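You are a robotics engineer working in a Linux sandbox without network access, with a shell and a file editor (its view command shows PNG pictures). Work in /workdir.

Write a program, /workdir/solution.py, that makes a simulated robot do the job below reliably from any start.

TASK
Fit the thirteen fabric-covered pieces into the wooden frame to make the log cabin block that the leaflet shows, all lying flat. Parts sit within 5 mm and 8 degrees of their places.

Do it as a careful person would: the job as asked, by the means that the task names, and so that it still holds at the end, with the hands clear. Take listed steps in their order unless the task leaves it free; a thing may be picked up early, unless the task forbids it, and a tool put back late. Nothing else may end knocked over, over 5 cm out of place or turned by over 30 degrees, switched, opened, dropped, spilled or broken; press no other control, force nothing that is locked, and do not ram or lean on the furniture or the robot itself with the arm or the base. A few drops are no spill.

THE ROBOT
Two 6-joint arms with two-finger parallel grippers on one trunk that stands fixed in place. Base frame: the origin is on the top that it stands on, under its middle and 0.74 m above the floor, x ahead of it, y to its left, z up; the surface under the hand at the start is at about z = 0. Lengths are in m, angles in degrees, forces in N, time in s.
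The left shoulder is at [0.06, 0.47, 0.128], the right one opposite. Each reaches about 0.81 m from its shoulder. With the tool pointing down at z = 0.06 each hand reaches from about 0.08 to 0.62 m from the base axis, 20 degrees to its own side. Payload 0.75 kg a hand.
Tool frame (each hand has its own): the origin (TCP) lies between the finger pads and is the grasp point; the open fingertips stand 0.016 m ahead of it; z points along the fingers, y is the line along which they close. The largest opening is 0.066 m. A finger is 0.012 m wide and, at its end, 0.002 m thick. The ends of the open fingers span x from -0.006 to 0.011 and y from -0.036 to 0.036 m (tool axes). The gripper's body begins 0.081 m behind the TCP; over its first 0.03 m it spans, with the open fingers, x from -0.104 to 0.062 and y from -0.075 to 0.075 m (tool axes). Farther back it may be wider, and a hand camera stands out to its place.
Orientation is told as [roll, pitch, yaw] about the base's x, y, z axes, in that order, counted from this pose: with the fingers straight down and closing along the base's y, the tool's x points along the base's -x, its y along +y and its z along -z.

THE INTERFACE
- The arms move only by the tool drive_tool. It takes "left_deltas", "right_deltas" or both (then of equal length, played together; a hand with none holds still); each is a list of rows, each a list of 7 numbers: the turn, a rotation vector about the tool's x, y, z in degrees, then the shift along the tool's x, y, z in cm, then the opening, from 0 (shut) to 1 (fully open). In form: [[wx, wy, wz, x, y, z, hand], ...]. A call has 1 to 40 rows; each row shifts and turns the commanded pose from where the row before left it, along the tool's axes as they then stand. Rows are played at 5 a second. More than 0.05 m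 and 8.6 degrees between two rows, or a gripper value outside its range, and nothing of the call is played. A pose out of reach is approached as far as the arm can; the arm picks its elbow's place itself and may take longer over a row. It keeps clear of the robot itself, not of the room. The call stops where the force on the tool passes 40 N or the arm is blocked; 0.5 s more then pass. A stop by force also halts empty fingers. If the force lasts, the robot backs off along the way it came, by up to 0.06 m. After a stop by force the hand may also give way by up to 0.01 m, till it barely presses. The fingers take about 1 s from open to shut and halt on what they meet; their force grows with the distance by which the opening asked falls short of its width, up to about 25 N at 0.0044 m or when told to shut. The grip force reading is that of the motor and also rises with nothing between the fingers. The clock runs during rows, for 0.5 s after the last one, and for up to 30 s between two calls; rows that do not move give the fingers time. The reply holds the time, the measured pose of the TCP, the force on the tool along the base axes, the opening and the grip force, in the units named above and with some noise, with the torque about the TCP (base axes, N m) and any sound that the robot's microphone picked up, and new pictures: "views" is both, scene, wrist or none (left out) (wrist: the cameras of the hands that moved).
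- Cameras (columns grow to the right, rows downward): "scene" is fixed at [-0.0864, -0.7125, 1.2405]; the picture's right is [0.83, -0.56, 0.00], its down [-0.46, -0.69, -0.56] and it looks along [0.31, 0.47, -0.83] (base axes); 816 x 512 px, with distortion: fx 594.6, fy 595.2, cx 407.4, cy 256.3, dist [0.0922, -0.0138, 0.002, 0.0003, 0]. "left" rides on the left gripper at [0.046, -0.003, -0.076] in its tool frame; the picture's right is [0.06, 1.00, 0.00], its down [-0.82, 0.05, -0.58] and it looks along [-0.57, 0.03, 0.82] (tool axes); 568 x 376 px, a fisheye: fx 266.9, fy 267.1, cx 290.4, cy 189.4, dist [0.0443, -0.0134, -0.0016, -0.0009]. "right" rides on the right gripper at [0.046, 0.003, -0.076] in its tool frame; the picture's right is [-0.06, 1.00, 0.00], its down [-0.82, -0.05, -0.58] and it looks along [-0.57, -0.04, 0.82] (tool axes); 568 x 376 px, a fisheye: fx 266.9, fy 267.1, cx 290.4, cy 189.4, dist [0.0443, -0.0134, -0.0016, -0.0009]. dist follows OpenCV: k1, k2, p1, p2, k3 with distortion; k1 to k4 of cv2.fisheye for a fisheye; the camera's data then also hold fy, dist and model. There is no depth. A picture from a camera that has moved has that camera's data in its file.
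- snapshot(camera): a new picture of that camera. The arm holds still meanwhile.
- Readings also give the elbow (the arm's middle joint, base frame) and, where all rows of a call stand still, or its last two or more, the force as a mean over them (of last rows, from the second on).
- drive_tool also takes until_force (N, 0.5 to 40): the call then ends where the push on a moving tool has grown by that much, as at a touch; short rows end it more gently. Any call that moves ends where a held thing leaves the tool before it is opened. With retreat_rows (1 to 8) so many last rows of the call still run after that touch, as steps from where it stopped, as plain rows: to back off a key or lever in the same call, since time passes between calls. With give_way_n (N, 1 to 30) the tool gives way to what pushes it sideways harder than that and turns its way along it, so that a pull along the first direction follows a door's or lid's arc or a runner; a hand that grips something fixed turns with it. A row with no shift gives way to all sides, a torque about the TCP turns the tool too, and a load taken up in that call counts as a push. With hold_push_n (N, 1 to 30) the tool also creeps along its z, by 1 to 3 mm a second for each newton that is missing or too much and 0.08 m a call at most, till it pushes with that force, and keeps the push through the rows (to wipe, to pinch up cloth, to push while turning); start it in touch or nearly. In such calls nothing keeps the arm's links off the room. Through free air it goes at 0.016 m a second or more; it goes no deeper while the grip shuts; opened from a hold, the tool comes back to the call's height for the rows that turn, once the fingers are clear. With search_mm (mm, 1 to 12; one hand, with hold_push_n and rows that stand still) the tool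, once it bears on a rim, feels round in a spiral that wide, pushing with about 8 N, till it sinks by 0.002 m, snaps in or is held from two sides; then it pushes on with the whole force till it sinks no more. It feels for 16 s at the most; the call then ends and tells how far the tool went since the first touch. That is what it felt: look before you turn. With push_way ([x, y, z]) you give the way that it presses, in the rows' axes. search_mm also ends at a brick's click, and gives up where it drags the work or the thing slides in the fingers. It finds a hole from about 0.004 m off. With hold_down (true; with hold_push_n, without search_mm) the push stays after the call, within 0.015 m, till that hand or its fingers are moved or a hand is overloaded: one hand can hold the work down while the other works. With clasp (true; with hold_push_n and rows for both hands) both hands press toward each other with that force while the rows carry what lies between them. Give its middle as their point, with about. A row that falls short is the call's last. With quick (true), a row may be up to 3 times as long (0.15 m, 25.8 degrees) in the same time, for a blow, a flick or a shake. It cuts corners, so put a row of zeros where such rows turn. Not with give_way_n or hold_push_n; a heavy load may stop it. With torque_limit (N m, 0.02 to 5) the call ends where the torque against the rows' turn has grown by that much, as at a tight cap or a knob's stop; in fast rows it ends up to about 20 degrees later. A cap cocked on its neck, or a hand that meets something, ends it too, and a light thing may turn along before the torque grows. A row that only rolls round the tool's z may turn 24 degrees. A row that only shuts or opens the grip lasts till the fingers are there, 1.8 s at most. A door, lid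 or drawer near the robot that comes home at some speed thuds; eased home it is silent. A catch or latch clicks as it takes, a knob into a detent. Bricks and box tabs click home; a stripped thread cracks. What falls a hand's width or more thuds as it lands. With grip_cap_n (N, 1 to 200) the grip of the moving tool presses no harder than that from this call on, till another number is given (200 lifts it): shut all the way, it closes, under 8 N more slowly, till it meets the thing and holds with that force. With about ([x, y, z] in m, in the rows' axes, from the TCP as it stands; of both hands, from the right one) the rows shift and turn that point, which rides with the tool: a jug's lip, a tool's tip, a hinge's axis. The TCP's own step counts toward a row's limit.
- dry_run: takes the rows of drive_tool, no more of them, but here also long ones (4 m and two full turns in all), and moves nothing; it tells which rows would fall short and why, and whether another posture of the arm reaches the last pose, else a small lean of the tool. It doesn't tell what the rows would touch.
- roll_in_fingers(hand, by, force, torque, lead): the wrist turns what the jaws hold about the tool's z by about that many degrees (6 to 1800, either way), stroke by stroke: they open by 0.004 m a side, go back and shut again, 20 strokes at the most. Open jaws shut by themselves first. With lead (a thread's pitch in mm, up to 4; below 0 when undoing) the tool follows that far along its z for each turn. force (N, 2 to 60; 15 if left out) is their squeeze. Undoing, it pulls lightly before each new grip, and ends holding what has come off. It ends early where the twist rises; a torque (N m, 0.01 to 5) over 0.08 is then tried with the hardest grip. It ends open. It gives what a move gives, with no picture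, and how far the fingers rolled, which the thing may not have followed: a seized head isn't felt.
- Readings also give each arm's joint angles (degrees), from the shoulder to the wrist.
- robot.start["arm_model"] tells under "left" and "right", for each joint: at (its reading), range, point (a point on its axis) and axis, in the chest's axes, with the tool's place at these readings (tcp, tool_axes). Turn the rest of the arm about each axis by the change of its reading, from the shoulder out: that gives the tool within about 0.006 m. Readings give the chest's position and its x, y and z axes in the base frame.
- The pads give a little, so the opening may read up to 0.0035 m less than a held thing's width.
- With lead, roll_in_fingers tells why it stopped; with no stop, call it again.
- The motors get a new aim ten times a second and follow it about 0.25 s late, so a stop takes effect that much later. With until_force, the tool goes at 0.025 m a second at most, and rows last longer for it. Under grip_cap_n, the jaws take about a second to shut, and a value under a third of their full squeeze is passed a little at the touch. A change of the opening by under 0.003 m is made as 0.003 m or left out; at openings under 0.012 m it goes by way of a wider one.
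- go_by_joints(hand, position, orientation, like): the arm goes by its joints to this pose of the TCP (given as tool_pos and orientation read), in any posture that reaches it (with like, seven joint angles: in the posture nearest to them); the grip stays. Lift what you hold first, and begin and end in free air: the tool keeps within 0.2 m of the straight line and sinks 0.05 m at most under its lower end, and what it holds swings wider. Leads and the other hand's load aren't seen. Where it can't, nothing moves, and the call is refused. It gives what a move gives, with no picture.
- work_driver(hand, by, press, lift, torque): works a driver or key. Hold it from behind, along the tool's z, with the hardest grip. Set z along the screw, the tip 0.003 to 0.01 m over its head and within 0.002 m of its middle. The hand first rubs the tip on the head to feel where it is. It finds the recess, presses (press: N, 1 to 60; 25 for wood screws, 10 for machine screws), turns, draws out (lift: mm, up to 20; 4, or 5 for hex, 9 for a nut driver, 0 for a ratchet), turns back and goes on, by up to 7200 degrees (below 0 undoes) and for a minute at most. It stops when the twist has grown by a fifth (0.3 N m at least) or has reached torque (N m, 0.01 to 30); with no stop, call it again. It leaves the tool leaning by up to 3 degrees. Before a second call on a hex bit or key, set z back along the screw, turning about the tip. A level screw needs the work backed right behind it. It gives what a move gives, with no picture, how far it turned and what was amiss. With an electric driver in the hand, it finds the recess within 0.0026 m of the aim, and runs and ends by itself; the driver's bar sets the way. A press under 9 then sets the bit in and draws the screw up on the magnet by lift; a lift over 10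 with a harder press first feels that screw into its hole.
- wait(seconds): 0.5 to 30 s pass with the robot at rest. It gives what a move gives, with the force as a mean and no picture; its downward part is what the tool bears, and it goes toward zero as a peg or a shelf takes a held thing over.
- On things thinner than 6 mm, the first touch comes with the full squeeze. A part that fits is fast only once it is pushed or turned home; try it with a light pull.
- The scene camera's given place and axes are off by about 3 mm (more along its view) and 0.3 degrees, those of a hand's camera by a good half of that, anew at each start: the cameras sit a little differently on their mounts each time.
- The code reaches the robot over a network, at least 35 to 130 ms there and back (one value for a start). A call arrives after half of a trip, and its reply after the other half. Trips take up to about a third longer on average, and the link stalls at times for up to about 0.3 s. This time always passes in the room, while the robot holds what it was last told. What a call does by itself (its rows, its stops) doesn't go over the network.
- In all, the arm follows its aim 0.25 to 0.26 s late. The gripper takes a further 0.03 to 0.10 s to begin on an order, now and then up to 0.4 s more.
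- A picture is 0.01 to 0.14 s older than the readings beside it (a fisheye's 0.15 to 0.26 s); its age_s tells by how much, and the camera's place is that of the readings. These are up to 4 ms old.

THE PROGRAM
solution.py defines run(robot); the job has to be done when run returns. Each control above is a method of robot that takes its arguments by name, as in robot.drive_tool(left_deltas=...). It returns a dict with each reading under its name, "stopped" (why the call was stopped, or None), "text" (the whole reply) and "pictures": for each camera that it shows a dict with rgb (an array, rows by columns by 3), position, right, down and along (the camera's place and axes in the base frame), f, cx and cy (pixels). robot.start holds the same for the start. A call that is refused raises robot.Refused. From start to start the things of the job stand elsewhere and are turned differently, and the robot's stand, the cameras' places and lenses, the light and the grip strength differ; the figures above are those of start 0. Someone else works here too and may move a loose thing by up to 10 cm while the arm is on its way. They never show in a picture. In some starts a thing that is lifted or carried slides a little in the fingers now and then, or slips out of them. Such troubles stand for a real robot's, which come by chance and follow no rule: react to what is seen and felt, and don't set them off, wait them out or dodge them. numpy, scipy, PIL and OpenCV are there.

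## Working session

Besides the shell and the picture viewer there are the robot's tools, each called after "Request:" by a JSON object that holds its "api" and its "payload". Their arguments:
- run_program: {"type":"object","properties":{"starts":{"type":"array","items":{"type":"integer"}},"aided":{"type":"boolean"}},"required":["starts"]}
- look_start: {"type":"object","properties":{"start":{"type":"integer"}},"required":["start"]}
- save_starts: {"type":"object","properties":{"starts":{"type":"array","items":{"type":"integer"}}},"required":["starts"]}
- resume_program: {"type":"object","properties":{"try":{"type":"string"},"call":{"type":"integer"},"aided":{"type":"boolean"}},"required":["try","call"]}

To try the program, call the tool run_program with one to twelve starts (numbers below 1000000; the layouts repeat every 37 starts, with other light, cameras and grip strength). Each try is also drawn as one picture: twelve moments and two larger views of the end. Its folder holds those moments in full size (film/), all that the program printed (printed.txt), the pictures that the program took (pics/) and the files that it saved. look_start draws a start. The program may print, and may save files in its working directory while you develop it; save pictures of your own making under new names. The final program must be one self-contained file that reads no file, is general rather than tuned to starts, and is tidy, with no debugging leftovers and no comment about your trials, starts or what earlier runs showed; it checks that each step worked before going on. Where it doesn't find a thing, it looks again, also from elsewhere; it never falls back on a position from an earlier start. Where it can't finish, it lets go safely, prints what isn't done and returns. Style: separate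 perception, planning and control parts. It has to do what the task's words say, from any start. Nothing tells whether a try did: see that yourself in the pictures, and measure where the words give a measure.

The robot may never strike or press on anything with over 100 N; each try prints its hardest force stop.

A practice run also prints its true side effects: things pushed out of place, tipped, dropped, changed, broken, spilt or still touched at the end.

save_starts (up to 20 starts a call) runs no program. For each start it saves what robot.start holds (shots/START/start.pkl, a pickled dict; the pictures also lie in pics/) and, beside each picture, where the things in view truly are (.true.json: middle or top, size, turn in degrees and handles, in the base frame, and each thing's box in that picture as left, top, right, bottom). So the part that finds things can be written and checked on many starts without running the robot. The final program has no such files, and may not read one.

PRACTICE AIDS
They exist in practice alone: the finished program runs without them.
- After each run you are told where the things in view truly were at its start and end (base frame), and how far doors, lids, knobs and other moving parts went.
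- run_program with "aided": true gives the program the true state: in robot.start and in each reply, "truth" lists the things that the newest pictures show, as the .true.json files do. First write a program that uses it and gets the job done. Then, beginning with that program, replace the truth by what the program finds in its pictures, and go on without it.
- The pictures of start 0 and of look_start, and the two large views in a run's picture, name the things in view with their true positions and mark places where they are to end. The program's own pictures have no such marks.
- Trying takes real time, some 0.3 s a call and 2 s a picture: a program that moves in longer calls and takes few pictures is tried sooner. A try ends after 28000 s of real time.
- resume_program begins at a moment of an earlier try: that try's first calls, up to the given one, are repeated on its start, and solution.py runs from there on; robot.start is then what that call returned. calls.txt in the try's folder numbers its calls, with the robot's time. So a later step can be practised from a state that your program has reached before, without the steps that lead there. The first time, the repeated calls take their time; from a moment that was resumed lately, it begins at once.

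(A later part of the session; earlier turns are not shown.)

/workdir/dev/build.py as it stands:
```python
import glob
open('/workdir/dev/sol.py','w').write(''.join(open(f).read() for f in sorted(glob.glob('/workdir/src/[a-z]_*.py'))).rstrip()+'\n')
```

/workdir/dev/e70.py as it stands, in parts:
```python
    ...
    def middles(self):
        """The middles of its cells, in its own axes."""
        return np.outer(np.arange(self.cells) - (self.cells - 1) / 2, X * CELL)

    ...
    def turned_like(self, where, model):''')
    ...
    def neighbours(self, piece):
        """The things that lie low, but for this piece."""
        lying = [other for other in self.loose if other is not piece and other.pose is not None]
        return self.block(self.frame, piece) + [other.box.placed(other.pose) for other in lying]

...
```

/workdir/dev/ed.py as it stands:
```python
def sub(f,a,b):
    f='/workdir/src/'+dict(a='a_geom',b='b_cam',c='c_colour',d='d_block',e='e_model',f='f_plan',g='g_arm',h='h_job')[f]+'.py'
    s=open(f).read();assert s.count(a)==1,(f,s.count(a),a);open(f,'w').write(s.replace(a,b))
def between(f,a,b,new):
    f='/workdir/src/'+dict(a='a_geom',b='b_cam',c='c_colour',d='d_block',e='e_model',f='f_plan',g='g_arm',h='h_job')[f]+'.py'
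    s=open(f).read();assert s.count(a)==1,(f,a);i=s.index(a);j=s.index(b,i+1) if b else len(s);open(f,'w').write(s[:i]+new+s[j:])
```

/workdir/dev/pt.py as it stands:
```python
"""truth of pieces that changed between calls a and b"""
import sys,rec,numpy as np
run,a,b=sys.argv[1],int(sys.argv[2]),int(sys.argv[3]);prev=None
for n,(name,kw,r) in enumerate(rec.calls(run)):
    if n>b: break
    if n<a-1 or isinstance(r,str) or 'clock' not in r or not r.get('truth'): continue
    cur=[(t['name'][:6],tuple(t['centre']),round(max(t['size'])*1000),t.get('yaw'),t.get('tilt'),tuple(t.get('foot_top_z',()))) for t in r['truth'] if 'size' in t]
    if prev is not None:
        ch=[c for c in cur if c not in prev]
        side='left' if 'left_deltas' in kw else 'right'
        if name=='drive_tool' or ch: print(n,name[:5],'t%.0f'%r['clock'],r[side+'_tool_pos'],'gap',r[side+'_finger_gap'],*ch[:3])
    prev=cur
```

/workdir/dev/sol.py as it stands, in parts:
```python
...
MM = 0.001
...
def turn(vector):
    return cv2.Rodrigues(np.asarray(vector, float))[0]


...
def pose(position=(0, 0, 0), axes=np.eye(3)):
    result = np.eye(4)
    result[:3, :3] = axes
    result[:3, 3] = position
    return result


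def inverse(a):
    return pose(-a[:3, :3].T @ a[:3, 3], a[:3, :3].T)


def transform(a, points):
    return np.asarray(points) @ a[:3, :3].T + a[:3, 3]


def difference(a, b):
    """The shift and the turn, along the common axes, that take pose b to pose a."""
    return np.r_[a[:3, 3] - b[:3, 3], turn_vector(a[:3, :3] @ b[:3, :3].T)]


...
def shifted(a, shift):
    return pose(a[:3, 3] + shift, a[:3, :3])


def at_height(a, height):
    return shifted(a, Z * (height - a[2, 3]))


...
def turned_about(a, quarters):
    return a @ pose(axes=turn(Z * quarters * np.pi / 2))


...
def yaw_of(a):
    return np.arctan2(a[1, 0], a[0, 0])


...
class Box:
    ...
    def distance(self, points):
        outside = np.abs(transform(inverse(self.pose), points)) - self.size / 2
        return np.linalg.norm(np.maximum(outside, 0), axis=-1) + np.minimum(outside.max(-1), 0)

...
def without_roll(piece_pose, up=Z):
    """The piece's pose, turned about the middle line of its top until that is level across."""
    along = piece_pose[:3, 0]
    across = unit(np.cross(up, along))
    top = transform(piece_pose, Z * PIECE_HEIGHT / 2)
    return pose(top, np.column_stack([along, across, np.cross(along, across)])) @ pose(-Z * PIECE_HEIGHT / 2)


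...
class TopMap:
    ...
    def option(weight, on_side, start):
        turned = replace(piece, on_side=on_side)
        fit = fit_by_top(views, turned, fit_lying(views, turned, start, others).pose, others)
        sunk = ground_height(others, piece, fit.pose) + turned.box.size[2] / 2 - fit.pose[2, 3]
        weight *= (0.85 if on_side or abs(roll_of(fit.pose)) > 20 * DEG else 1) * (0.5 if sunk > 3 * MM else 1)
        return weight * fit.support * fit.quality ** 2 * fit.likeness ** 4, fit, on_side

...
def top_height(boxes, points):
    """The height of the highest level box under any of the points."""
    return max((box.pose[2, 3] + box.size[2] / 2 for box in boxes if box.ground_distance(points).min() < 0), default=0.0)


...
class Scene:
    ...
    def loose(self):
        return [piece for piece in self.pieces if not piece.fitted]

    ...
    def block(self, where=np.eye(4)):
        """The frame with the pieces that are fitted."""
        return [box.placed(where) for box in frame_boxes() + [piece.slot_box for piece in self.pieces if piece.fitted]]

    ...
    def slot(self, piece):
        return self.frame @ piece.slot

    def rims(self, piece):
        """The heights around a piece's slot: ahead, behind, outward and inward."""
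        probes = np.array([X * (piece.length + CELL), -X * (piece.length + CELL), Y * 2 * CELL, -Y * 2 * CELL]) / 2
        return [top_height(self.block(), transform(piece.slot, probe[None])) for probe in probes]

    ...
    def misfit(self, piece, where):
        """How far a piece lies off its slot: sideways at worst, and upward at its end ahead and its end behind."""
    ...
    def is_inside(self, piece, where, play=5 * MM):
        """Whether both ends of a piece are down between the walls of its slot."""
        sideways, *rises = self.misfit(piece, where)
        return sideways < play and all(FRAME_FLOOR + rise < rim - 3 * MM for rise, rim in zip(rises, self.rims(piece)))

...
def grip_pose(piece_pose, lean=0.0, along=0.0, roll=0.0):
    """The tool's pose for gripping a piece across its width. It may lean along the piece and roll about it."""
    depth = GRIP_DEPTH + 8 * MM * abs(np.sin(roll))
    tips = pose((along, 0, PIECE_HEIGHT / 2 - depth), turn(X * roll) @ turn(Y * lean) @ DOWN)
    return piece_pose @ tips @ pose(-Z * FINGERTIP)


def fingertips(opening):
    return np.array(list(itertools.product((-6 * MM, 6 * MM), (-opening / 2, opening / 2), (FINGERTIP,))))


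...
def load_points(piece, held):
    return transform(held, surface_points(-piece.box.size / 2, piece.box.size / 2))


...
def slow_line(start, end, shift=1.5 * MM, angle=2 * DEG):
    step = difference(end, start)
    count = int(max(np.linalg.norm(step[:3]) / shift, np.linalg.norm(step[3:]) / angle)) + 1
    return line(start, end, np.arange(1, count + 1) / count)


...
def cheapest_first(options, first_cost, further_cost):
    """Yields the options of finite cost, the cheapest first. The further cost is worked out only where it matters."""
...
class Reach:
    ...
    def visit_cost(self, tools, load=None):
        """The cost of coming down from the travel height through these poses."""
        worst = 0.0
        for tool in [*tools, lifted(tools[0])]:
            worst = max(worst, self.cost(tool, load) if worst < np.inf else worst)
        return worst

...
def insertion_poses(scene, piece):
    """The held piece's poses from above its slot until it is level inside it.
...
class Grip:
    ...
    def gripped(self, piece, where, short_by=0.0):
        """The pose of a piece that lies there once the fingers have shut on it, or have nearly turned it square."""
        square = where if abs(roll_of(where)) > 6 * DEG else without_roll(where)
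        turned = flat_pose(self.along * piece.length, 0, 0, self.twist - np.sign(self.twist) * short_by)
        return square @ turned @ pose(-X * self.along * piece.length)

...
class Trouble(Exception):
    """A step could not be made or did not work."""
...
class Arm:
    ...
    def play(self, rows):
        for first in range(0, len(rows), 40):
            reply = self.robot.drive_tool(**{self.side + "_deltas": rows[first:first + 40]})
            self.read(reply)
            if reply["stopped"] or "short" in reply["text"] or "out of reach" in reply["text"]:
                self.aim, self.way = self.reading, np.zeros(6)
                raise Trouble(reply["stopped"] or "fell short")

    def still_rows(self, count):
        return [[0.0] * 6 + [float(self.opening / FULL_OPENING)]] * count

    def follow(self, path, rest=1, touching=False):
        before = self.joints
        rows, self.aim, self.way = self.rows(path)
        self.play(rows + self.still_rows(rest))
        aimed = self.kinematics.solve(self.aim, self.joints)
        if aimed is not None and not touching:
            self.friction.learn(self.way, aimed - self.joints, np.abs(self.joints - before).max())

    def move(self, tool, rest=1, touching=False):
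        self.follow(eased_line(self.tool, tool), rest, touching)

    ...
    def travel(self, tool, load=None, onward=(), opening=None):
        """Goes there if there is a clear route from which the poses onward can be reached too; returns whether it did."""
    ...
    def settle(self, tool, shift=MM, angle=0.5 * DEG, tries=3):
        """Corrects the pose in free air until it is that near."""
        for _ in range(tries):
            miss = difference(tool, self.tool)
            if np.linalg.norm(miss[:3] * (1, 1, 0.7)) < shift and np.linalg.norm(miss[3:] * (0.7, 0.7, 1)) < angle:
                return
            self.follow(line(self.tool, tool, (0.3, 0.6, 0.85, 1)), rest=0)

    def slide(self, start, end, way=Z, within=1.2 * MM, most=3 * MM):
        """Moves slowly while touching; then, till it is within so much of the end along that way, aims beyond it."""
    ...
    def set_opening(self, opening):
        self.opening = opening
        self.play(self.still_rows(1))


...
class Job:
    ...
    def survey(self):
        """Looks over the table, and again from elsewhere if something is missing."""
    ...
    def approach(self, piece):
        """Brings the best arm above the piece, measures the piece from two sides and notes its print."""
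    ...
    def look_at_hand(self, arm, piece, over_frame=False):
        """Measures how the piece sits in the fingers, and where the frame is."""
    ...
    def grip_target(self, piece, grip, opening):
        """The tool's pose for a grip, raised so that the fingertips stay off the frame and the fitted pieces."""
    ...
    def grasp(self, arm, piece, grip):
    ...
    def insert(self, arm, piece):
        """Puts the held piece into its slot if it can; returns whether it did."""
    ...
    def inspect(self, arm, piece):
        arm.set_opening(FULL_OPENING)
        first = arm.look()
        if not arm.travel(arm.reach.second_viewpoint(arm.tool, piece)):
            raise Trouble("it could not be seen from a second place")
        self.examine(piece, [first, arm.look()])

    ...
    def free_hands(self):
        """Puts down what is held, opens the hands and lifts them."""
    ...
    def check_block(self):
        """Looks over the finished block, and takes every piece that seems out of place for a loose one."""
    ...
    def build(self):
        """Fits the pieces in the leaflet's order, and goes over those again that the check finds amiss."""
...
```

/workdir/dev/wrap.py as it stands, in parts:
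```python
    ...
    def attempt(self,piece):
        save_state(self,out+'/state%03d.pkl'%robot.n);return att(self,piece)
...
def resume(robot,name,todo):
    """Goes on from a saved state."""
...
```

```bash
cd /workdir/dev; cat >> e70.py <<'E'
between('h','    def try_insertion(self','    def insert(self','''    def work_in(self, arm, piece, above, dipped, pushed, level):
        """Leads the held piece down into its slot, unless it comes to rest on an edge; returns whether it is inside."""
        scene = self.scene
        arm.follow(slow_line(above, dipped), rest=0)
        arm.settle(dipped, 1.5 * MM, DEG, 4)
        note("step", k="dipped", end=dipped, arm=arm, piece=piece)
        if arm.is_held_up(dipped):
            return False
        arm.slide(dipped, pushed, most=2 * MM)
        note("step", k="pushed", end=pushed, arm=arm, piece=piece)
        arm.slide(pushed, level)
        note("step", k="level", end=level, arm=arm, piece=piece)
        if arm.is_held_up(level):
            return False
        beside, home = seating_poses(scene, piece, level @ arm.held, arm.held)
        arm.slide(level, beside, scene.slot(piece)[:3, 1], within=3.5 * MM, most=4 * MM)
        note("step", k="beside", end=beside, arm=arm, piece=piece)
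        arm.slide(beside, home, most=6 * MM)
        note("step", k="home", end=home, arm=arm, piece=piece)
        arm.play(arm.still_rows(1))
        self.look_at_hand(arm, piece, over_frame=True)
        note("inside", misfit=np.round(np.array(scene.misfit(piece, arm.tool @ arm.held)) / MM, 1), rims=scene.rims(piece))
        return scene.is_inside(piece, arm.tool @ arm.held, 7 * MM)

    def try_insertion(self, arm, piece, quarters):
        """Aims the held piece at its slot and works it in; backs out again and returns False if it doesn't go in."""
        arm.move(insertion_tools(self.scene, piece, quarters, arm.held)[0])
        self.look_at_hand(arm, piece, over_frame=True)
        above, *onward = insertion_tools(self.scene, piece, quarters, arm.held)
        arm.settle(above, tries=5)
        note("step", k="above", end=above, arm=arm, piece=piece)
        if self.work_in(arm, piece, above, *onward):
            return True
        note("backed")
        arm.follow(slow_line(arm.tool, at_height(arm.tool, above[2, 3] + 3 * MM), 2.5 * MM), touching=True)
        self.look_at_hand(arm, piece, over_frame=True)
        return False

''')
sub('h','steps = [turned_about(step, quarters) @ inverse(arm.held) for step in insertion_poses(scene, piece)]','steps = insertion_tools(scene, piece, quarters, arm.held)')
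sub('f','''def seating_poses(''','''def insertion_tools(scene, piece, quarters, held):
    return [turned_about(step, quarters) @ inverse(held) for step in insertion_poses(scene, piece)]


def seating_poses(''')
between('f','def pressing_poses(','# For two rounds','''def finger_rise(scene, piece, grip, opening):
    """How far to raise a grip to keep the fingertips off the frame and the fitted pieces; infinite if too little is left to hold."""
    tips = transform(grip.tool(piece, piece.pose), fingertips(opening + MM))
    rise = max(0.0, top_height(scene.block(scene.frame), tips) + MM - tips[:, 2].min())
    return rise if rise < 4.5 * MM + (piece.box.size[2] - PIECE_HEIGHT) / 2 else np.inf


def clearing_shift(scene, piece):
    """The short, free shift that leaves most room for the fingers beside a piece; None if none leaves enough."""
    boxes = [box for box in scene.neighbours(piece) + scene.obstacles if box.material != "wood"]
    body = load_points(piece, piece.pose)
    tips = [transform(grip_pose(turned_about(without_roll(piece.pose), quarters)), fingertips(CELL)) for quarters in piece.turns]

    def room(points):
        return min(box.distance(points).min() for box in boxes)

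    def worth(shift):
        free = all(room(body + shift * share) > min(room(body), 0) - MM for share in (0.5, 1))
        return min(max(room(points + shift) for points in tips), 15 * MM) - np.linalg.norm(shift) / 8 if free else 0

    ways = [turn(Z * (yaw_of(piece.pose) + angle)) @ X for angle in np.arange(0, 360, 45) * DEG]
    best = max((way * distance * MM for way in ways for distance in (12, 18, 25, 35)), key=worth)
    return best if worth(best) > 4 * MM else None


def higher_end(scene, piece):
    """The spot in a piece's slot over which it stands highest."""
    _, ahead, behind = scene.misfit(piece, piece.pose)
    return scene.slot(piece) @ pose(piece.middles[-1] * np.clip((ahead - behind) / (3 * MM), -1, 1))


def pressing_poses(reaches, spot):
    """The arms and poses for pressing with shut fingers on a piece that lies at that spot, the best first."""
    choices = itertools.product(reaches, range(4), FITTING_LEANS)
    options = [(side, grip_pose(turned_about(spot, quarters), lean), abs(lean) / (8 * DEG)) for side, quarters, lean in choices]
    return [option[:2] for option in cheapest_first(options, lambda option: option[2], lambda option: reaches[option[0]].visit_cost([option[1]]))]


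''')
between('h','    def grip_target(self','    def reach_round','''    def grip_target(self, piece, grip, opening):
        rise = finger_rise(self.scene, piece, grip, opening)
        if rise == np.inf:
            raise Cramped("there is no room for the fingers beside it")
        return shifted(grip.tool(piece, piece.pose), Z * rise)

''')
sub('h','''def note(*args''','''class Cramped(Trouble):
    """A piece lies too near the frame or the fitted pieces to be gripped."""


def note(*args''')
between('h','    def press_home(self','    def attempt(','''    def press(self, spot, drag=np.zeros(3)):
        """Presses with shut fingers on the piece at that spot, and drags it by so much. Returns the arm that did, if any."""
        for side, tool in pressing_poses(self.reaches, spot)[:8]:
            arm, above, end = self.use(side), shifted(tool, Z * 24 * MM), shifted(tool, drag)
            if arm.travel(at_height(tool, TRAVEL_HEIGHT), onward=[tool, end]):
                arm.set_opening(0)
                arm.move(above)
                arm.settle(above, 1.5 * MM, DEG)
                arm.follow(slow_line(above, tool) + slow_line(tool, end), touching=True)
                note("pressed", miss=difference(arm.tool, end))
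                arm.move(at_height(end, TRAVEL_HEIGHT))
                return arm

    def press_home(self, piece):
        piece.pressed = True
        arm = self.press(higher_end(self.scene, piece))
        if arm:
            piece.pose = piece.turned_like(self.scene.slot(piece), piece.pose)
            self.inspect(arm, piece)

    def drag_clear(self, piece):
        shift = clearing_shift(self.scene, piece)
        note("drag", shift=shift)
        if shift is None or not self.press(without_roll(piece.pose), shift):
            raise Trouble("it can be neither gripped nor dragged clear")
        piece.pose = shifted(piece.pose, shift)

''')
sub('h','''            self.grasp(arm, piece, grip)
            if grip.twist:''','''            try:
                self.grasp(arm, piece, grip)
            except Cramped:
                return self.drag_clear(piece)
            if grip.twist:''')
sub('h','''                piece.pressed = True
                self.press_home(piece)''','''                self.press_home(piece)''')
E
sleep 120; cat /tmp/r2[78].txt; ls ../runs/017_start27/state* ../runs/017_start28/state* | tail -32 | tr '\n' ' '
```

```text
Trying again with the blue 7-cell piece: it needs another grip.
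Trying again with the blue 6-cell piece: injected slip.
Trying again with the pink 6-cell piece: injected slip.
Trying again with the pink 5-cell piece: injected slip.
Trying again with the teal 2-cell piece: injected slip.
Trying again with the teal 2-cell piece: it needs another grip.
Trying again with the teal 2-cell piece: injected slip.
Trying again with the teal 2-cell piece: there is no room for the fingers beside it.
Trying again with the teal 2-cell piece: there is no room for the fingers beside it.
Trying again with the teal 2-cell piece: there is no room for the fingers beside it.
Trying again with the teal 2-cell piece: there is no room for the fingers beside it.
Trying again with the teal 2-cell piece: there is no room for the fingers beside it.
Trying again with the teal 2-cell piece: there is no room for the fingers beside it.
Trying again with the teal 2-cell piece: there is no room for the fingers beside it.
Trying again with the teal 2-cell piece: there is no room for the fingers beside it.
Not fitted: teal 2-cell piece, white 2-cell piece, white 1-cell piece, red 1-cell piece
734
Trying again with the blue 6-cell piece: injected slip.
Trying again with the pink 6-cell piece: injected slip.
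Trying again with the pink 6-cell piece: injected slip.
Trying again with the yellow 3-cell piece: injected slip.
Trying again with the teal 3-cell piece: injected slip.
922
../runs/017_start27/state635.pkl ../runs/017_start27/state654.pkl ../runs/017_start27/state697.pkl ../runs/017_start27/state702.pkl ../runs/017_start27/state707.pkl ../runs/017_start27/state712.pkl ../runs/017_start27/state717.pkl ../runs/017_start27/state722.pkl ../runs/017_start27/state727.pkl ../runs/017_start28/state000.pkl ../runs/017_start28/state059.pkl ../runs/017_start28/state100.pkl ../runs/017_start28/state118.pkl ../runs/017_start28/state191.pkl ../runs/017_start28/state211.pkl ../runs/017_start28/state263.pkl ../runs/017_start28/state342.pkl ../runs/017_start28/state365.pkl ../runs/017_start28/state401.pkl ../runs/017_start28/state437.pkl ../runs/017_start28/state475.pkl ../runs/017_start28/state507.pkl ../runs/017_start28/state520.pkl ../runs/017_start28/state589.pkl ../runs/017_start28/state606.pkl ../runs/017_start28/state664.pkl ../runs/017_start28/state704.pkl ../runs/017_start28/state741.pkl ../runs/017_start28/state802.pkl ../runs/017_start28/state845.pkl ../runs/017_start28/state866.pkl ../runs/017_start28/state904.pkl 
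```

```bash
cd /workdir/dev; python3 e70.py && python3 build.py && python3 -c "import sol" && cp sol.py ../v/sol_018.py; cat > ../solution.py <<'E'
import sys; sys.path.insert(0,'/workdir/dev'); import wrap
def todo(job):
    job.survey();job.check_block();job.build()
def run(robot):
    wrap.resume(robot,'/workdir/runs/017_start28/state904.pkl',todo)
E
```

```text
(no output)
```

Request:
{"api": "resume_program", "payload": {"try": "017_start28", "call": 904, "aided": true}}

```text
start 28: the program ran to its end; ended at 1718 s after 190 calls; force stops 0; side effects: none; picture: runs/018_start28/film.png
truly, at the start (base frame, m): block frame middle [0.353, -0.039, 0.01], turned -86.0 degrees; fabric square middle [0.213, 0.184, 0.01], turned 76.0 degrees; fabric square middle [0.167, 0.019, 0.01], turned 106.0 degrees; short fabric log middle [0.453, 0.176, 0.01], turned 87.0 degrees; short fabric log middle [0.447, -0.191, 0.016], turned 152.0 degrees; short fabric log middle [0.373, 0.128, 0.016], turned -136.0 degrees; short fabric log middle [0.378, -0.221, 0.016], turned 93.0 degrees; long fabric log middle [0.248, -0.354, 0.016], turned 70.0 degrees; long fabric log middle [0.208, -0.218, 0.014], turned -26.0 degrees; long fabric log middle [0.439, -0.343, 0.016], turned 3.0 degrees; long fabric log middle [0.403, 0.276, 0.016], turned 176.0 degrees; long fabric log middle [0.309, -0.272, 0.016], turned -90.0 degrees; long fabric log middle [0.375, 0.463, 0.01], turned 127.0 degrees; long fabric log middle [0.475, 0.336, 0.014], turned 178.0 degrees; small design board middle [0.34, 0.235, 0.003], turned -90.0 degrees; large design board middle [0.337, -0.314, 0.003], turned -90.0 degrees
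truly, at the end (base frame, m): block frame middle [0.353, -0.038, 0.01], turned -86.0 degrees; fabric square middle [0.354, -0.039, 0.02], turned 4.0 degrees; fabric square middle [0.354, -0.064, 0.02], turned -86.0 degrees; short fabric log middle [0.329, -0.052, 0.02], turned 94.0 degrees; short fabric log middle [0.34, -0.013, 0.02], turned -176.0 degrees; short fabric log middle [0.38, -0.035, 0.02], turned 94.0 degrees; short fabric log middle [0.358, -0.088, 0.02], turned 4.0 degrees; long fabric log middle [0.304, -0.054, 0.02], turned 94.0 degrees; long fabric log middle [0.338, 0.012, 0.02], turned -176.0 degrees; long fabric log middle [0.404, -0.034, 0.02], turned -86.0 degrees; long fabric log middle [0.359, -0.113, 0.02], turned 4.0 degrees; long fabric log middle [0.279, -0.056, 0.02], turned -86.0 degrees; long fabric log middle [0.335, 0.036, 0.02], turned -176.0 degrees; long fabric log middle [0.429, -0.032, 0.02], turned 94.0 degrees; large design board middle [0.337, -0.314, 0.003], turned -90.0 degrees; small design board middle [0.34, 0.235, 0.003], turned -90.0 degrees
```

```bash
cd /workdir; cat runs/018_start28/said.txt; dev/show 018_start28 30 200 " frame "; cd dev; python3 pt.py 018_start28 50 160 | grep "short" | cut -c1-200 | head -70
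```

```text
Trying again with the white 2-cell piece: it is another way up than it seemed.
loose
38 t1448 find leaflet q0.90 [515. -25.] -6.7
38 t1448 survey missing []
52 t1478 same piece=blue 7 likeness=0.93
52 t1478 home q1.00 n132 g11 [-1.0 -0.5  0.8| 1.65 -0.55 -0.39] c0.97 l0.98
52 t1478 same piece=blue 6 likeness=0.98
52 t1478 home q1.00 n74 g11 [ 0.5 -0.4 -0.2| 0.43 -0.11 -0.09] c0.00 l0.99
52 t1478 home q1.00 n94 g11 [-0.0 -0.3  0.3|-0.02  0.26 -0.18] c0.97 l0.98
52 t1478 same piece=pink 6 likeness=0.97
52 t1478 home q1.00 n48 g11 [-0.0  0.6 -0.1| 0.21 -0.17 -0.01] c0.82 l0.98
52 t1478 same piece=pink 5 likeness=0.96
52 t1478 home q0.99 n99 g11 [-0.3 -0.1 -0.1|-0.09 -0.16 -0.07] c0.80 l0.98
52 t1478 same piece=purple 5 likeness=0.92
52 t1478 home q0.88 n88 g11 [-0.2 -1.5  2.9| 0.49 -4.87 -2.41] c0.88 l0.97
52 t1478 home q0.93 n43 g11 [ 0.0 -0.1 -0.1|-0.97  0.48 -0.09] c0.88 l0.94
52 t1478 same piece=purple 4 likeness=0.97
52 t1478 home q0.98 n11 g11 [ 0.5 -0.7 -0.4|-0.23 -0.19 -0.80] c0.78 l0.96
52 t1478 same piece=yellow 4 likeness=0.99
52 t1478 home q0.92 n42 g11 [ 0.0  0.4  0.1| 0.36 -0.26 -1.26] c0.92 l0.96
52 t1478 same piece=yellow 3 likeness=0.98
52 t1478 home q0.97 n13 g11 [ 0.6 -0.8 -0.1| 0.24 -0.00 -0.04] c0.97 l0.99
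52 t1478 same piece=teal 3 likeness=0.97
52 t1478 home q0.95 n44 g11 [ 0.8 -1.6 -0.7|-0.30  0.04  0.06] c0.98 l0.96
52 t1478 same piece=teal 2 likeness=0.99
52 t1478 home q0.94 n9 g11 [ 0.3 -1.2 -0.4|-0.06  0.16 -0.36] c0.96 l0.98
52 t1478 same piece=white 2 likeness=0.07
52 t1478 same piece=white 1 likeness=0.98
52 t1478 home q0.96 n14 g11 [-2.8 -1.2 -0.4|-0.08 -0.07 -1.14] c1.00 l0.99
52 t1478 same piece=red 1 likeness=0.98
52 t1478 home q0.52 n5 g11 [ 0.3 -1.4 -0.6|-0.27 -0.01  2.02] c0.99 l0.98
54 t1492 plan white 2 right direct 0 lean 0 along 0.00 twist 0 roll 0
57 t1495 piece q0.97 n48 g11 [-0.6  2.2  1.8|-1.30  0.31 -2.20] c0.98 l0.95
60 t1499 near q0.87 n0 g1 [ 0.0  0.2 -0.0| 0.00 -0.00 -0.07]
62 t1502 shut gap=0.0189
64 t1503 held q0.74 n0 g1 [ 0.0  0.2 -0.3|-0.01 -0.24 -0.22] hand [-0.5  0.2 25.5| 0.01 -0.25  0.22]
69 t1517 put down [ 0.3 -0.7 -0.2|-0.19  0.02 -0.08] at=[ 356. -204.   23.]
74 t1526 plan white 2 right direct 1 lean 0 along 0.00 twist 0 roll 0
77 t1528 piece q0.69 n61 g11 [-0.1 -19.9  2.2|-10.04 -1.43  0.02] c1.00 l0.87
80 t1532 near q0.90 n0 g1 [-0.1  0.3  0.0|-0.00 -0.00 -0.06]
82 t1535 shut gap=0.0196
84 t1537 held q0.82 n0 g1 [-0.1 -0.1 -0.6| 0.08  1.60 -0.37] hand [-0.9 -0.1 18.7|-0.08  1.37  0.37]
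89 t1550 put down [ 0.2  0.6  0.2|-0.15  0.03  0.38] at=[ 356. -204.   23.]
94 t1559 plan white 2 right direct 1 lean 0 along 0.00 twist 0 roll 0
97 t1561 piece q0.69 n57 g11 [ 0.4 -18.9  0.5|-13.47  1.02 -0.56] c0.99 l0.87
100 t1566 near q0.88 n0 g1 [ 0.2  0.3  0.0| 0.00 -0.00 -0.04]
102 t1568 shut gap=0.0204
104 t1570 held q0.78 n0 g1 [ 0.0  0.1 -0.7|-0.01  0.35 -0.57] hand [-0.1  0.1 18.1| 0.01 -0.00  0.57]
109 t1582 put down [-0.2 -1.4  0.1|-0.13  0.29 -0.13] at=[ 356. -204.   23.]
114 t1591 plan white 2 right direct 1 lean 0 along 0.00 twist 0 roll 0
117 t1593 piece q0.51 n46 g11 [-0.5 -13.0  3.2|14.47 -2.63  3.26] c0.98 l0.95
121 t1600 near q0.78 n0 g1 [-0.5 -1.2 -0.0|-0.00 -0.00 -0.46]
125 t1605 shut gap=0.0196
126 t1607 trouble piece=white 2 why=it is another way up than it seemed
132 t1622 put down [ 0.3 -0.4  0.3|-0.16 -0.10  0.04] at=[ 356. -204.   23.]
137 t1631 plan white 2 right direct 1 lean 0 along 0.00 twist 0 roll 0
140 t1633 piece q0.85 n86 g11 [-0.1 -6.2 -2.5|-0.10 -0.20 -0.64] c0.91 l0.97
142 t1635 near q0.96 n0 g1 [-0.1  0.1  0.0| 0.00 -0.00  0.06]
144 t1638 shut gap=0.0237
146 t1640 held q0.94 n0 g1 [ 1.3  0.3 -1.2| 0.01 -1.00  0.04] hand [-0.1  0.3 19.1|-0.01 -0.77 -0.04]
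149 t1643 held q0.89 n0 g1 [ 0.0 -0.0 -0.2|-0.03  0.08  0.11] hand [-0.2  0.2 19.3| 0.03 -0.69 -0.15]
151 t1645 held q1.00 n0 g1 [-0.2  0.0  0.2| 0.03  0.10 -0.02] hand [-0.0  0.3 19.1|-0.03 -0.58 -0.13]
156 t1653 step above [ 0.3  1.0 -0.1|-0.10  0.14 -0.02] F[-3.  1.  2.]
157 t1655 step dipped [ 0.1  0.0  1.5|-0.16 -0.18 -0.26] F[ 2. -0.  4.]
158 t1657 step pushed [-1.3 -1.8  0.1| 0.02 -0.08  0.10] F[-11.   4.   1.]
160 t1660 step level [ 0.1 -1.5  1.1|-0.30 -0.24  0.06] F[-11.   7.   1.]
161 t1662 step beside [ 1.0 -1.2 -0.3|-0.08 -0.42 -0.23] F[12. -8. -2.]
163 t1664 step home [ 0.7 -1.5  1.0|-0.27 -0.43  0.09] F[ 1. -2.  5.]
165 t1665 held q0.91 n0 g1 [-0.2  0.0  0.3| 0.03  0.38 -0.09] hand [ 0.2  0.3 18.8|-0.04 -0.21 -0.05]
165 t1665 inside misfit=[1.4 9.1 9.1]
172 t1672 home q0.69 n6 g11 [ 0.5  0.7 -0.8| 0.48  0.36 -1.02] c0.91 l0.97
172 t1672 result piece=white 2 misfit=[ 1.1 -0.9 -0.6]
188 t1706 same piece=blue 7 likeness=0.93
188 t1706 home q1.00 n201 g11 [-0.7 -0.1  0.0| 0.74 -0.40 -0.17] c0.97 l0.98
188 t1706 same piece=blue 6 likeness=0.98
188 t1706 home q1.00 n74 g11 [-0.0 -0.2  0.1| 0.17  0.09 -0.14] c0.00 l0.97
188 t1706 home q1.00 n97 g11 [-0.3 -0.1  0.4| 0.25  0.39 -0.21] c0.98 l0.98
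188 t1706 same piece=pink 6 likeness=0.98
188 t1706 home q0.99 n39 g11 [ 0.2  0.3 -0.1|-0.29 -0.03 -0.04] c0.87 l0.98
188 t1706 same piece=pink 5 likeness=0.96
188 t1706 home q0.95 n172 g11 [ 0.8 -0.5 -0.9| 0.08 -0.06  0.02] c0.83 l0.98
188 t1706 same piece=purple 5 likeness=0.92
188 t1706 home q0.88 n91 g11 [-0.3 -0.6  3.3| 0.81 -5.41 -4.05] c0.90 l0.97
188 t1706 home q0.93 n50 g11 [ 0.0  0.1  0.0|-1.17  0.54  0.25] c0.89 l0.94
188 t1706 same piece=purple 4 likeness=0.97
188 t1706 home q1.00 n34 g11 [ 0.1 -0.3  0.4| 0.03 -0.26 -0.07] c0.79 l0.96
188 t1706 same piece=yellow 4 likeness=0.99
188 t1706 home q0.82 n9 g11 [ 0.1  0.2  0.1| 0.25 -0.21 -0.35] c0.93 l0.97
188 t1706 same piece=yellow 3 likeness=0.97
188 t1706 home q0.94 n9 g11 [ 1.6 -0.9 -0.7|-0.16 -0.08  0.17] c0.96 l0.99
188 t1706 same piece=teal 3 likeness=0.97
188 t1706 home q0.90 n32 g11 [ 0.6 -1.6 -0.8|-0.03  0.89 -0.31] c0.99 l0.96
188 t1706 same piece=teal 2 likeness=0.99
188 t1706 home q0.73 n7 g11 [-1.1 -1.2 -0.5|-0.54 -0.26 -0.09] c0.95 l0.98
188 t1706 same piece=white 2 likeness=0.98
188 t1706 home q0.92 n9 g11 [ 0.2  0.3 -0.6| 0.27 -0.93  0.02] c0.92 l0.98
188 t1706 same piece=white 1 likeness=0.95
188 t1706 home q0.99 n13 g11 [-0.6 -1.0 -0.9| 0.04  0.57 -0.57] c1.00 l0.98
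188 t1706 same piece=red 1 likeness=0.98
188 t1706 home q0.64 n6 g11 [ 0.4 -1.3 -0.4|-0.11 -0.04  1.36] c1.00 l0.98

63 drive t1503 [0.3267, -0.0577, 0.0807] gap 0.0189 ('fabric', (0.354, -0.039, 0.02), 25, 4.0, 0, (0.01, 0.03)) ('short ', (0.326, -0.054, 0.054), 50, 92.0, 90, (0.042, 0.067)) ('short ', (0.34, -0.01
66 drive t1514 [0.3499, -0.2236, 0.085] gap 0.0189 ('short ', (0.366, -0.214, 0.069), 50, 94.0, 44, (0.053, 0.085))
67 drive t1515 [0.3499, -0.2242, 0.0617] gap 0.0189 ('short ', (0.366, -0.215, 0.045), 50, 94.0, 44, (0.029, 0.061))
68 drive t1516 [0.351, -0.2238, 0.0439] gap 0.0189 ('short ', (0.367, -0.214, 0.027), 50, 94.0, 44, (0.011, 0.043))
69 drive t1517 [0.3514, -0.2236, 0.0405] gap 0.0189 ('short ', (0.367, -0.214, 0.024), 50, 94.0, 44, (0.008, 0.04))
70 drive t1518 [0.3507, -0.224, 0.039] gap 0.0311 ('short ', (0.377, -0.213, 0.018), 50, 94.0, 90, (0.006, 0.031))
82 drive t1535 [0.3741, -0.2183, 0.0384] gap 0.0196 ('short ', (0.376, -0.213, 0.018), 50, 94.0, 90, (0.006, 0.031))
83 drive t1537 [0.373, -0.2169, 0.0827] gap 0.0196 ('short ', (0.375, -0.212, 0.063), 50, 94.0, 90, (0.05, 0.075))
86 drive t1546 [0.3569, -0.2242, 0.0809] gap 0.0196 ('short ', (0.368, -0.214, 0.068), 50, 94.0, 53, (0.052, 0.083))
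87 drive t1547 [0.3557, -0.2245, 0.0581] gap 0.0196 ('short ', (0.367, -0.215, 0.044), 50, 94.0, 53, (0.028, 0.06))
88 drive t1549 [0.357, -0.2239, 0.0397] gap 0.0196 ('short ', (0.368, -0.214, 0.026), 50, 94.0, 53, (0.01, 0.042))
89 drive t1550 [0.357, -0.2229, 0.0365] gap 0.0196 ('short ', (0.368, -0.213, 0.022), 50, 95.0, 53, (0.006, 0.038))
90 drive t1551 [0.3569, -0.2241, 0.0357] gap 0.0307 ('short ', (0.376, -0.212, 0.018), 50, 95.0, 90, (0.006, 0.031))
102 drive t1568 [0.374, -0.216, 0.0368] gap 0.0204 ('short ', (0.377, -0.212, 0.018), 50, 94.0, 89, (0.006, 0.031))
103 drive t1570 [0.3722, -0.2145, 0.0825] gap 0.0196 ('short ', (0.376, -0.21, 0.064), 50, 94.0, 86, (0.05, 0.077))
106 drive t1579 [0.3564, -0.2231, 0.0814] gap 0.0196 ('short ', (0.368, -0.214, 0.068), 50, 95.0, 53, (0.053, 0.084))
107 drive t1580 [0.3563, -0.2215, 0.0576] gap 0.0196 ('short ', (0.367, -0.212, 0.044), 50, 95.0, 53, (0.028, 0.06))
108 drive t1581 [0.3578, -0.2226, 0.0411] gap 0.0196 ('short ', (0.369, -0.213, 0.027), 50, 95.0, 52, (0.011, 0.043))
109 drive t1582 [0.3571, -0.2236, 0.0366] gap 0.0196 ('short ', (0.368, -0.214, 0.023), 50, 95.0, 53, (0.007, 0.039))
110 drive t1584 [0.3575, -0.223, 0.0353] gap 0.0307 ('short ', (0.376, -0.213, 0.018), 50, 95.0, 90, (0.006, 0.031))
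125 drive t1605 [0.3768, -0.2161, 0.042] gap 0.0196 ('short ', (0.373, -0.214, 0.018), 50, 97.0, 91, (0.006, 0.031))
126 drive t1607 [0.3769, -0.2159, 0.0841] gap 0.0196 ('short ', (0.372, -0.213, 0.06), 50, 97.0, 93, (0.047, 0.073))
127 drive t1608 [0.3771, -0.2159, 0.0846] gap 0.0196 ('short ', (0.373, -0.213, 0.061), 50, 97.0, 93, (0.048, 0.074))
129 drive t1619 [0.3567, -0.2228, 0.0822] gap 0.0196 ('short ', (0.372, -0.214, 0.069), 50, 92.0, 32, (0.053, 0.086))
130 drive t1620 [0.3569, -0.222, 0.0587] gap 0.0196 ('short ', (0.371, -0.213, 0.045), 50, 92.0, 32, (0.029, 0.061))
131 drive t1621 [0.3568, -0.2221, 0.0402] gap 0.0196 ('short ', (0.371, -0.212, 0.027), 50, 91.0, 32, (0.011, 0.042))
132 drive t1622 [0.357, -0.2224, 0.036] gap 0.0196 ('short ', (0.371, -0.213, 0.022), 50, 92.0, 32, (0.006, 0.038))
133 drive t1624 [0.3563, -0.2224, 0.0345] gap 0.0314 ('short ', (0.367, -0.213, 0.019), 50, 91.0, 20, (0.006, 0.033))
134 drive t1625 [0.3392, -0.2236, 0.0535] gap 0.0314 ('short ', (0.365, -0.213, 0.016), 50, 94.0, 0, (0.006, 0.026))
145 drive t1640 [0.3646, -0.2146, 0.0826] gap 0.0237 ('short ', (0.365, -0.213, 0.064), 50, 94.0, 0, (0.054, 0.074))
148 drive t1643 [0.3263, -0.058, 0.0892] gap 0.0237 ('short ', (0.332, -0.057, 0.073), 50, 92.0, 23, (0.055, 0.092))
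150 drive t1645 [0.3249, -0.057, 0.0704] gap 0.0237 ('short ', (0.33, -0.056, 0.054), 50, 92.0, 22, (0.036, 0.072))
152 drive t1647 [0.3227, -0.0561, 0.069] gap 0.0237 ('short ', (0.328, -0.055, 0.053), 50, 92.0, 22, (0.035, 0.071))
153 drive t1648 [0.3228, -0.0565, 0.0699] gap 0.0237 ('short ', (0.328, -0.055, 0.054), 50, 92.0, 22, (0.036, 0.072))
154 drive t1650 [0.3249, -0.056, 0.0731] gap 0.0237 ('short ', (0.33, -0.055, 0.057), 50, 92.0, 22, (0.04, 0.075))
155 drive t1651 [0.3246, -0.0565, 0.0717] gap 0.0237 ('short ', (0.33, -0.055, 0.056), 50, 92.0, 22, (0.038, 0.073))
156 drive t1653 [0.3226, -0.0559, 0.0712] gap 0.0237 ('short ', (0.328, -0.055, 0.055), 50, 92.0, 22, (0.038, 0.073))
157 drive t1655 [0.3236, -0.0561, 0.0617] gap 0.0237 ('short ', (0.329, -0.055, 0.046), 50, 92.0, 22, (0.028, 0.064))
158 drive t1657 [0.3183, -0.0511, 0.0603] gap 0.0237 ('short ', (0.324, -0.05, 0.044), 50, 92.0, 22, (0.026, 0.062)) ('long f', (0.305, -0.054, 0.02), 100, 95.0, 0, (0.01, 0.03)) ('long f', (0.28, -0.
159 drive t1660 [0.3276, -0.0518, 0.0555] gap 0.0237 ('short ', (0.327, -0.05, 0.037), 50, 94.0, 1, (0.026, 0.047)) ('short ', (0.38, -0.035, 0.02), 75, 94.0, 0, (0.01, 0.03)) ('long f', (0.304, -0.05
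160 drive t1660 [0.3276, -0.0517, 0.0554] gap 0.0237 ('short ', (0.327, -0.049, 0.036), 50, 94.0, 1, (0.026, 0.047)) ('short ', (0.34, -0.012, 0.02), 50, -176.0, 0, (0.01, 0.03))
```

```bash
cd /workdir; cat > solution.py <<'E'
import sys; sys.path.insert(0,'/workdir/dev'); import wrap,sol
from sol import *
def todo(job):
    p=job.scene.loose[0];job.in_work=p
    job.approach(p)
    s=clearing_shift(job.scene,p);sol.note('shift',s=s,side=p.on_side)
    for s in (np.array([-.028,0,0]),np.array([.0,.02,0]),np.array([.02,0,0]),np.array([-.02,0,0])):
        job.free_hands()
        job.press(without_roll(p.pose),s);p.pose=shifted(p.pose,s*.8)
        job.free_hands();job.approach(p);sol.note('now',at=np.round(p.pose[:3,3]/MM),side=p.on_side)
def run(robot):
    wrap.resume(robot,'/workdir/runs/017_start27/state697.pkl',todo)
E
```

```text
(no output)
```

Request:
{"api": "resume_program", "payload": {"try": "017_start27", "call": 697, "aided": true}}

```text
start 27: the program ran to its end; ended at 1217 s after 86 calls; force stops 0; side effects: none; picture: runs/019_start27/film.png
truly, at the start (base frame, m): block frame middle [0.314, 0.043, 0.01], turned -87.0 degrees; fabric square middle [0.277, 0.422, 0.016], turned 172.0 degrees; fabric square middle [0.459, -0.01, 0.01], turned -161.0 degrees; short fabric log middle [0.483, 0.275, 0.01], turned 25.0 degrees; short fabric log middle [0.31, -0.315, 0.016], turned -90.0 degrees; short fabric log middle [0.382, 0.282, 0.016], turned 109.0 degrees; short fabric log middle [0.364, -0.143, 0.016], turned -90.0 degrees; long fabric log middle [0.199, -0.344, 0.014], turned -144.0 degrees; long fabric log middle [0.181, -0.156, 0.013], turned -154.0 degrees; long fabric log middle [0.455, -0.191,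 0.015], turned -114.0 degrees; long fabric log middle [0.344, 0.578, 0.01], turned 25.0 degrees; long fabric log middle [0.308, -0.181, 0.016], turned -90.0 degrees; long fabric log middle [0.483, 0.422, 0.013], turned 9.0 degrees; long fabric log middle [0.089, 0.263, 0.01], turned 69.0 degrees; large design board middle [0.337, -0.223, 0.003], turned -90.0 degrees; small design board middle [0.34, 0.335, 0.003], turned -90.0 degrees
truly, at the end (base frame, m): block frame middle [0.314, 0.043, 0.01], turned -88.0 degrees; fabric square middle [0.277, 0.422, 0.016], turned 172.0 degrees; fabric square middle [0.459, -0.01, 0.01], turned -161.0 degrees; short fabric log middle [0.483, 0.275, 0.01], turned 25.0 degrees; short fabric log middle [0.174, 0.033, 0.01], turned 97.0 degrees; short fabric log middle [0.339, 0.044, 0.02], turned 92.0 degrees; short fabric log middle [0.315, -0.007, 0.02], turned -178.0 degrees; long fabric log middle [0.264, 0.028, 0.02], turned -88.0 degrees; long fabric log middle [0.3, 0.094, 0.02], turned -178.0 degrees; long fabric log middle [0.365, 0.046, 0.02], turned -88.0 degrees; long fabric log middle [0.316, -0.032, 0.02], turned -178.0 degrees; long fabric log middle [0.239, 0.028, 0.02], turned -88.0 degrees; long fabric log middle [0.298, 0.118, 0.02], turned 2.0 degrees; long fabric log middle [0.389, 0.047, 0.02], turned 92.0 degrees; small design board middle [0.34, 0.335, 0.003], turned -90.0 degrees; yellow t-shirt middle [0.521, -0.522, -0.001], its own corners (two of the hem, then the upper outer ends) [[0.289, -0.359, 0.002], [0.289, -0.692, 0.002], [0.633, -0.704, -0.087], [0.636, -0.273, 0.003]], the middle of its top edge [0.724, -0.525, 0.002], 100% lying open
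```

```bash
cd /workdir; cat runs/019_start27/said.txt; dev/show 019_start27 0 200 " frame "; cd dev; python3 pt.py 019_start27 1 160 | grep -v "gap 0.06" | cut -c1-200 | head -70
```

```text
loose teal 2-cell piece white 2-cell piece white 1-cell piece red 1-cell piece
2 t1067 plan teal 2 left direct 0 lean 0 along 0.00 twist 0 roll 0
5 t1069 piece q0.96 n93 g11 [-0.2  0.1  0.8|-0.33 -1.40  0.24] c0.94 l0.99
5 t1069 shift s=[-0.01 -0.    0.  ] side=True
22 t1088 pressed [ 9.7 -3.4 10.1|-1.51 -0.66  1.16]
28 t1108 plan teal 2 right direct 0 lean -24 along 0.00 twist 0 roll 0
31 t1110 piece q0.91 n95 g11 [-3.3 -2.6  0.4| 0.55  0.31 -0.18] c0.98 l0.99
31 t1110 now at=[163.   7.  12.] side=True
40 t1139 pressed [-1.3 -6.1  9.7|-1.51 -0.26 -0.06]
44 t1149 plan teal 2 left direct 0 lean -16 along 0.00 twist 0 roll 0
47 t1151 piece q0.90 n88 g11 [ 1.4 -2.0 -0.6|-0.98 -1.42  0.44] c0.99 l0.96
47 t1151 now at=[162.  21.  12.] side=True
53 t1168 pressed [ 5.7 -2.9  6.2|-0.83 -0.50  0.48]
57 t1178 plan teal 2 left direct 0 lean 0 along 0.00 twist 0 roll 0
60 t1180 piece q0.92 n93 g11 [ 1.9 -1.3 -2.0| 0.59  2.97 -2.00] c0.95 l0.96
60 t1180 now at=[176.  19.  10.] side=False
77 t1198 pressed [10.2 -2.1  7.8|-1.18 -0.63  0.74]
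81 t1208 plan teal 2 left direct 1 lean 24 along 0.00 twist 0 roll 0
84 t1210 piece q0.95 n98 g11 [-1.7 -3.3  0.6|-0.58  2.32  0.40] c0.93 l0.97
84 t1210 now at=[164.  18.  10.] side=False

20 drive t1078 [0.1949, 0.0233, 0.0829] gap 0.0
21 drive t1080 [0.1977, 0.0237, 0.0551] gap 0.0
22 drive t1088 [0.1781, 0.0198, 0.0405] gap 0.0 ('short ', (0.174, 0.022, 0.012), 50, 99.0, 90, (0.0, 0.025))
23 drive t1090 [0.1702, 0.0237, 0.0821] gap 0.0 ('short ', (0.173, 0.022, 0.012), 50, 98.0, 90, (0.0, 0.025))
24 drive t1091 [0.1697, 0.0235, 0.0825] gap 0.0309
26 drive t1100 [0.317, 0.5011, 0.2363] gap 0.0309 ('small ', (0.34, 0.335, 0.003), 260, -90.0, 0, (0.0, 0.006))
35 drive t1126 [0.1712, 0.0151, 0.0838] gap 0.0309 ('large ', (0.337, -0.223, 0.003), 260, -89.0, 0, (0.0, 0.006))
36 drive t1127 [0.17, 0.0156, 0.0838] gap 0.0
37 drive t1129 [0.1716, 0.0191, 0.055] gap 0.0
38 drive t1130 [0.176, 0.0204, 0.0538] gap 0.0
39 drive t1132 [0.1763, 0.0201, 0.0549] gap 0.0
40 drive t1139 [0.1759, 0.0345, 0.0404] gap 0.0 ('short ', (0.171, 0.036, 0.012), 50, 98.0, 90, (0.0, 0.025))
41 drive t1140 [0.1786, 0.0404, 0.082] gap 0.0 ('short ', (0.171, 0.037, 0.012), 50, 98.0, 90, (0.0, 0.025))
42 drive t1142 [0.1786, 0.0403, 0.083] gap 0.0309
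51 drive t1160 [0.1765, 0.0363, 0.0827] gap 0.0
52 drive t1161 [0.1746, 0.0356, 0.0538] gap 0.0
53 drive t1168 [0.2007, 0.0328, 0.0362] gap 0.0 ('short ', (0.184, 0.035, 0.015), 50, 97.0, 37, (-0.001, 0.03))
54 drive t1170 [0.1951, 0.0352, 0.0818] gap 0.0 ('short ', (0.186, 0.035, 0.01), 50, 97.0, 0, (0.0, 0.02))
55 drive t1171 [0.194, 0.0348, 0.0829] gap 0.0309
75 drive t1189 [0.189, 0.0315, 0.0811] gap 0.0
76 drive t1191 [0.1901, 0.0317, 0.0508] gap 0.0
77 drive t1198 [0.1805, 0.0304, 0.0359] gap 0.0 ('short ', (0.175, 0.033, 0.01), 50, 97.0, 0, (0.0, 0.02))
78 drive t1200 [0.1733, 0.0345, 0.0817] gap 0.0 ('short ', (0.174, 0.033, 0.01), 50, 97.0, 0, (0.0, 0.02))
79 drive t1201 [0.1726, 0.0345, 0.0844] gap 0.0309
```

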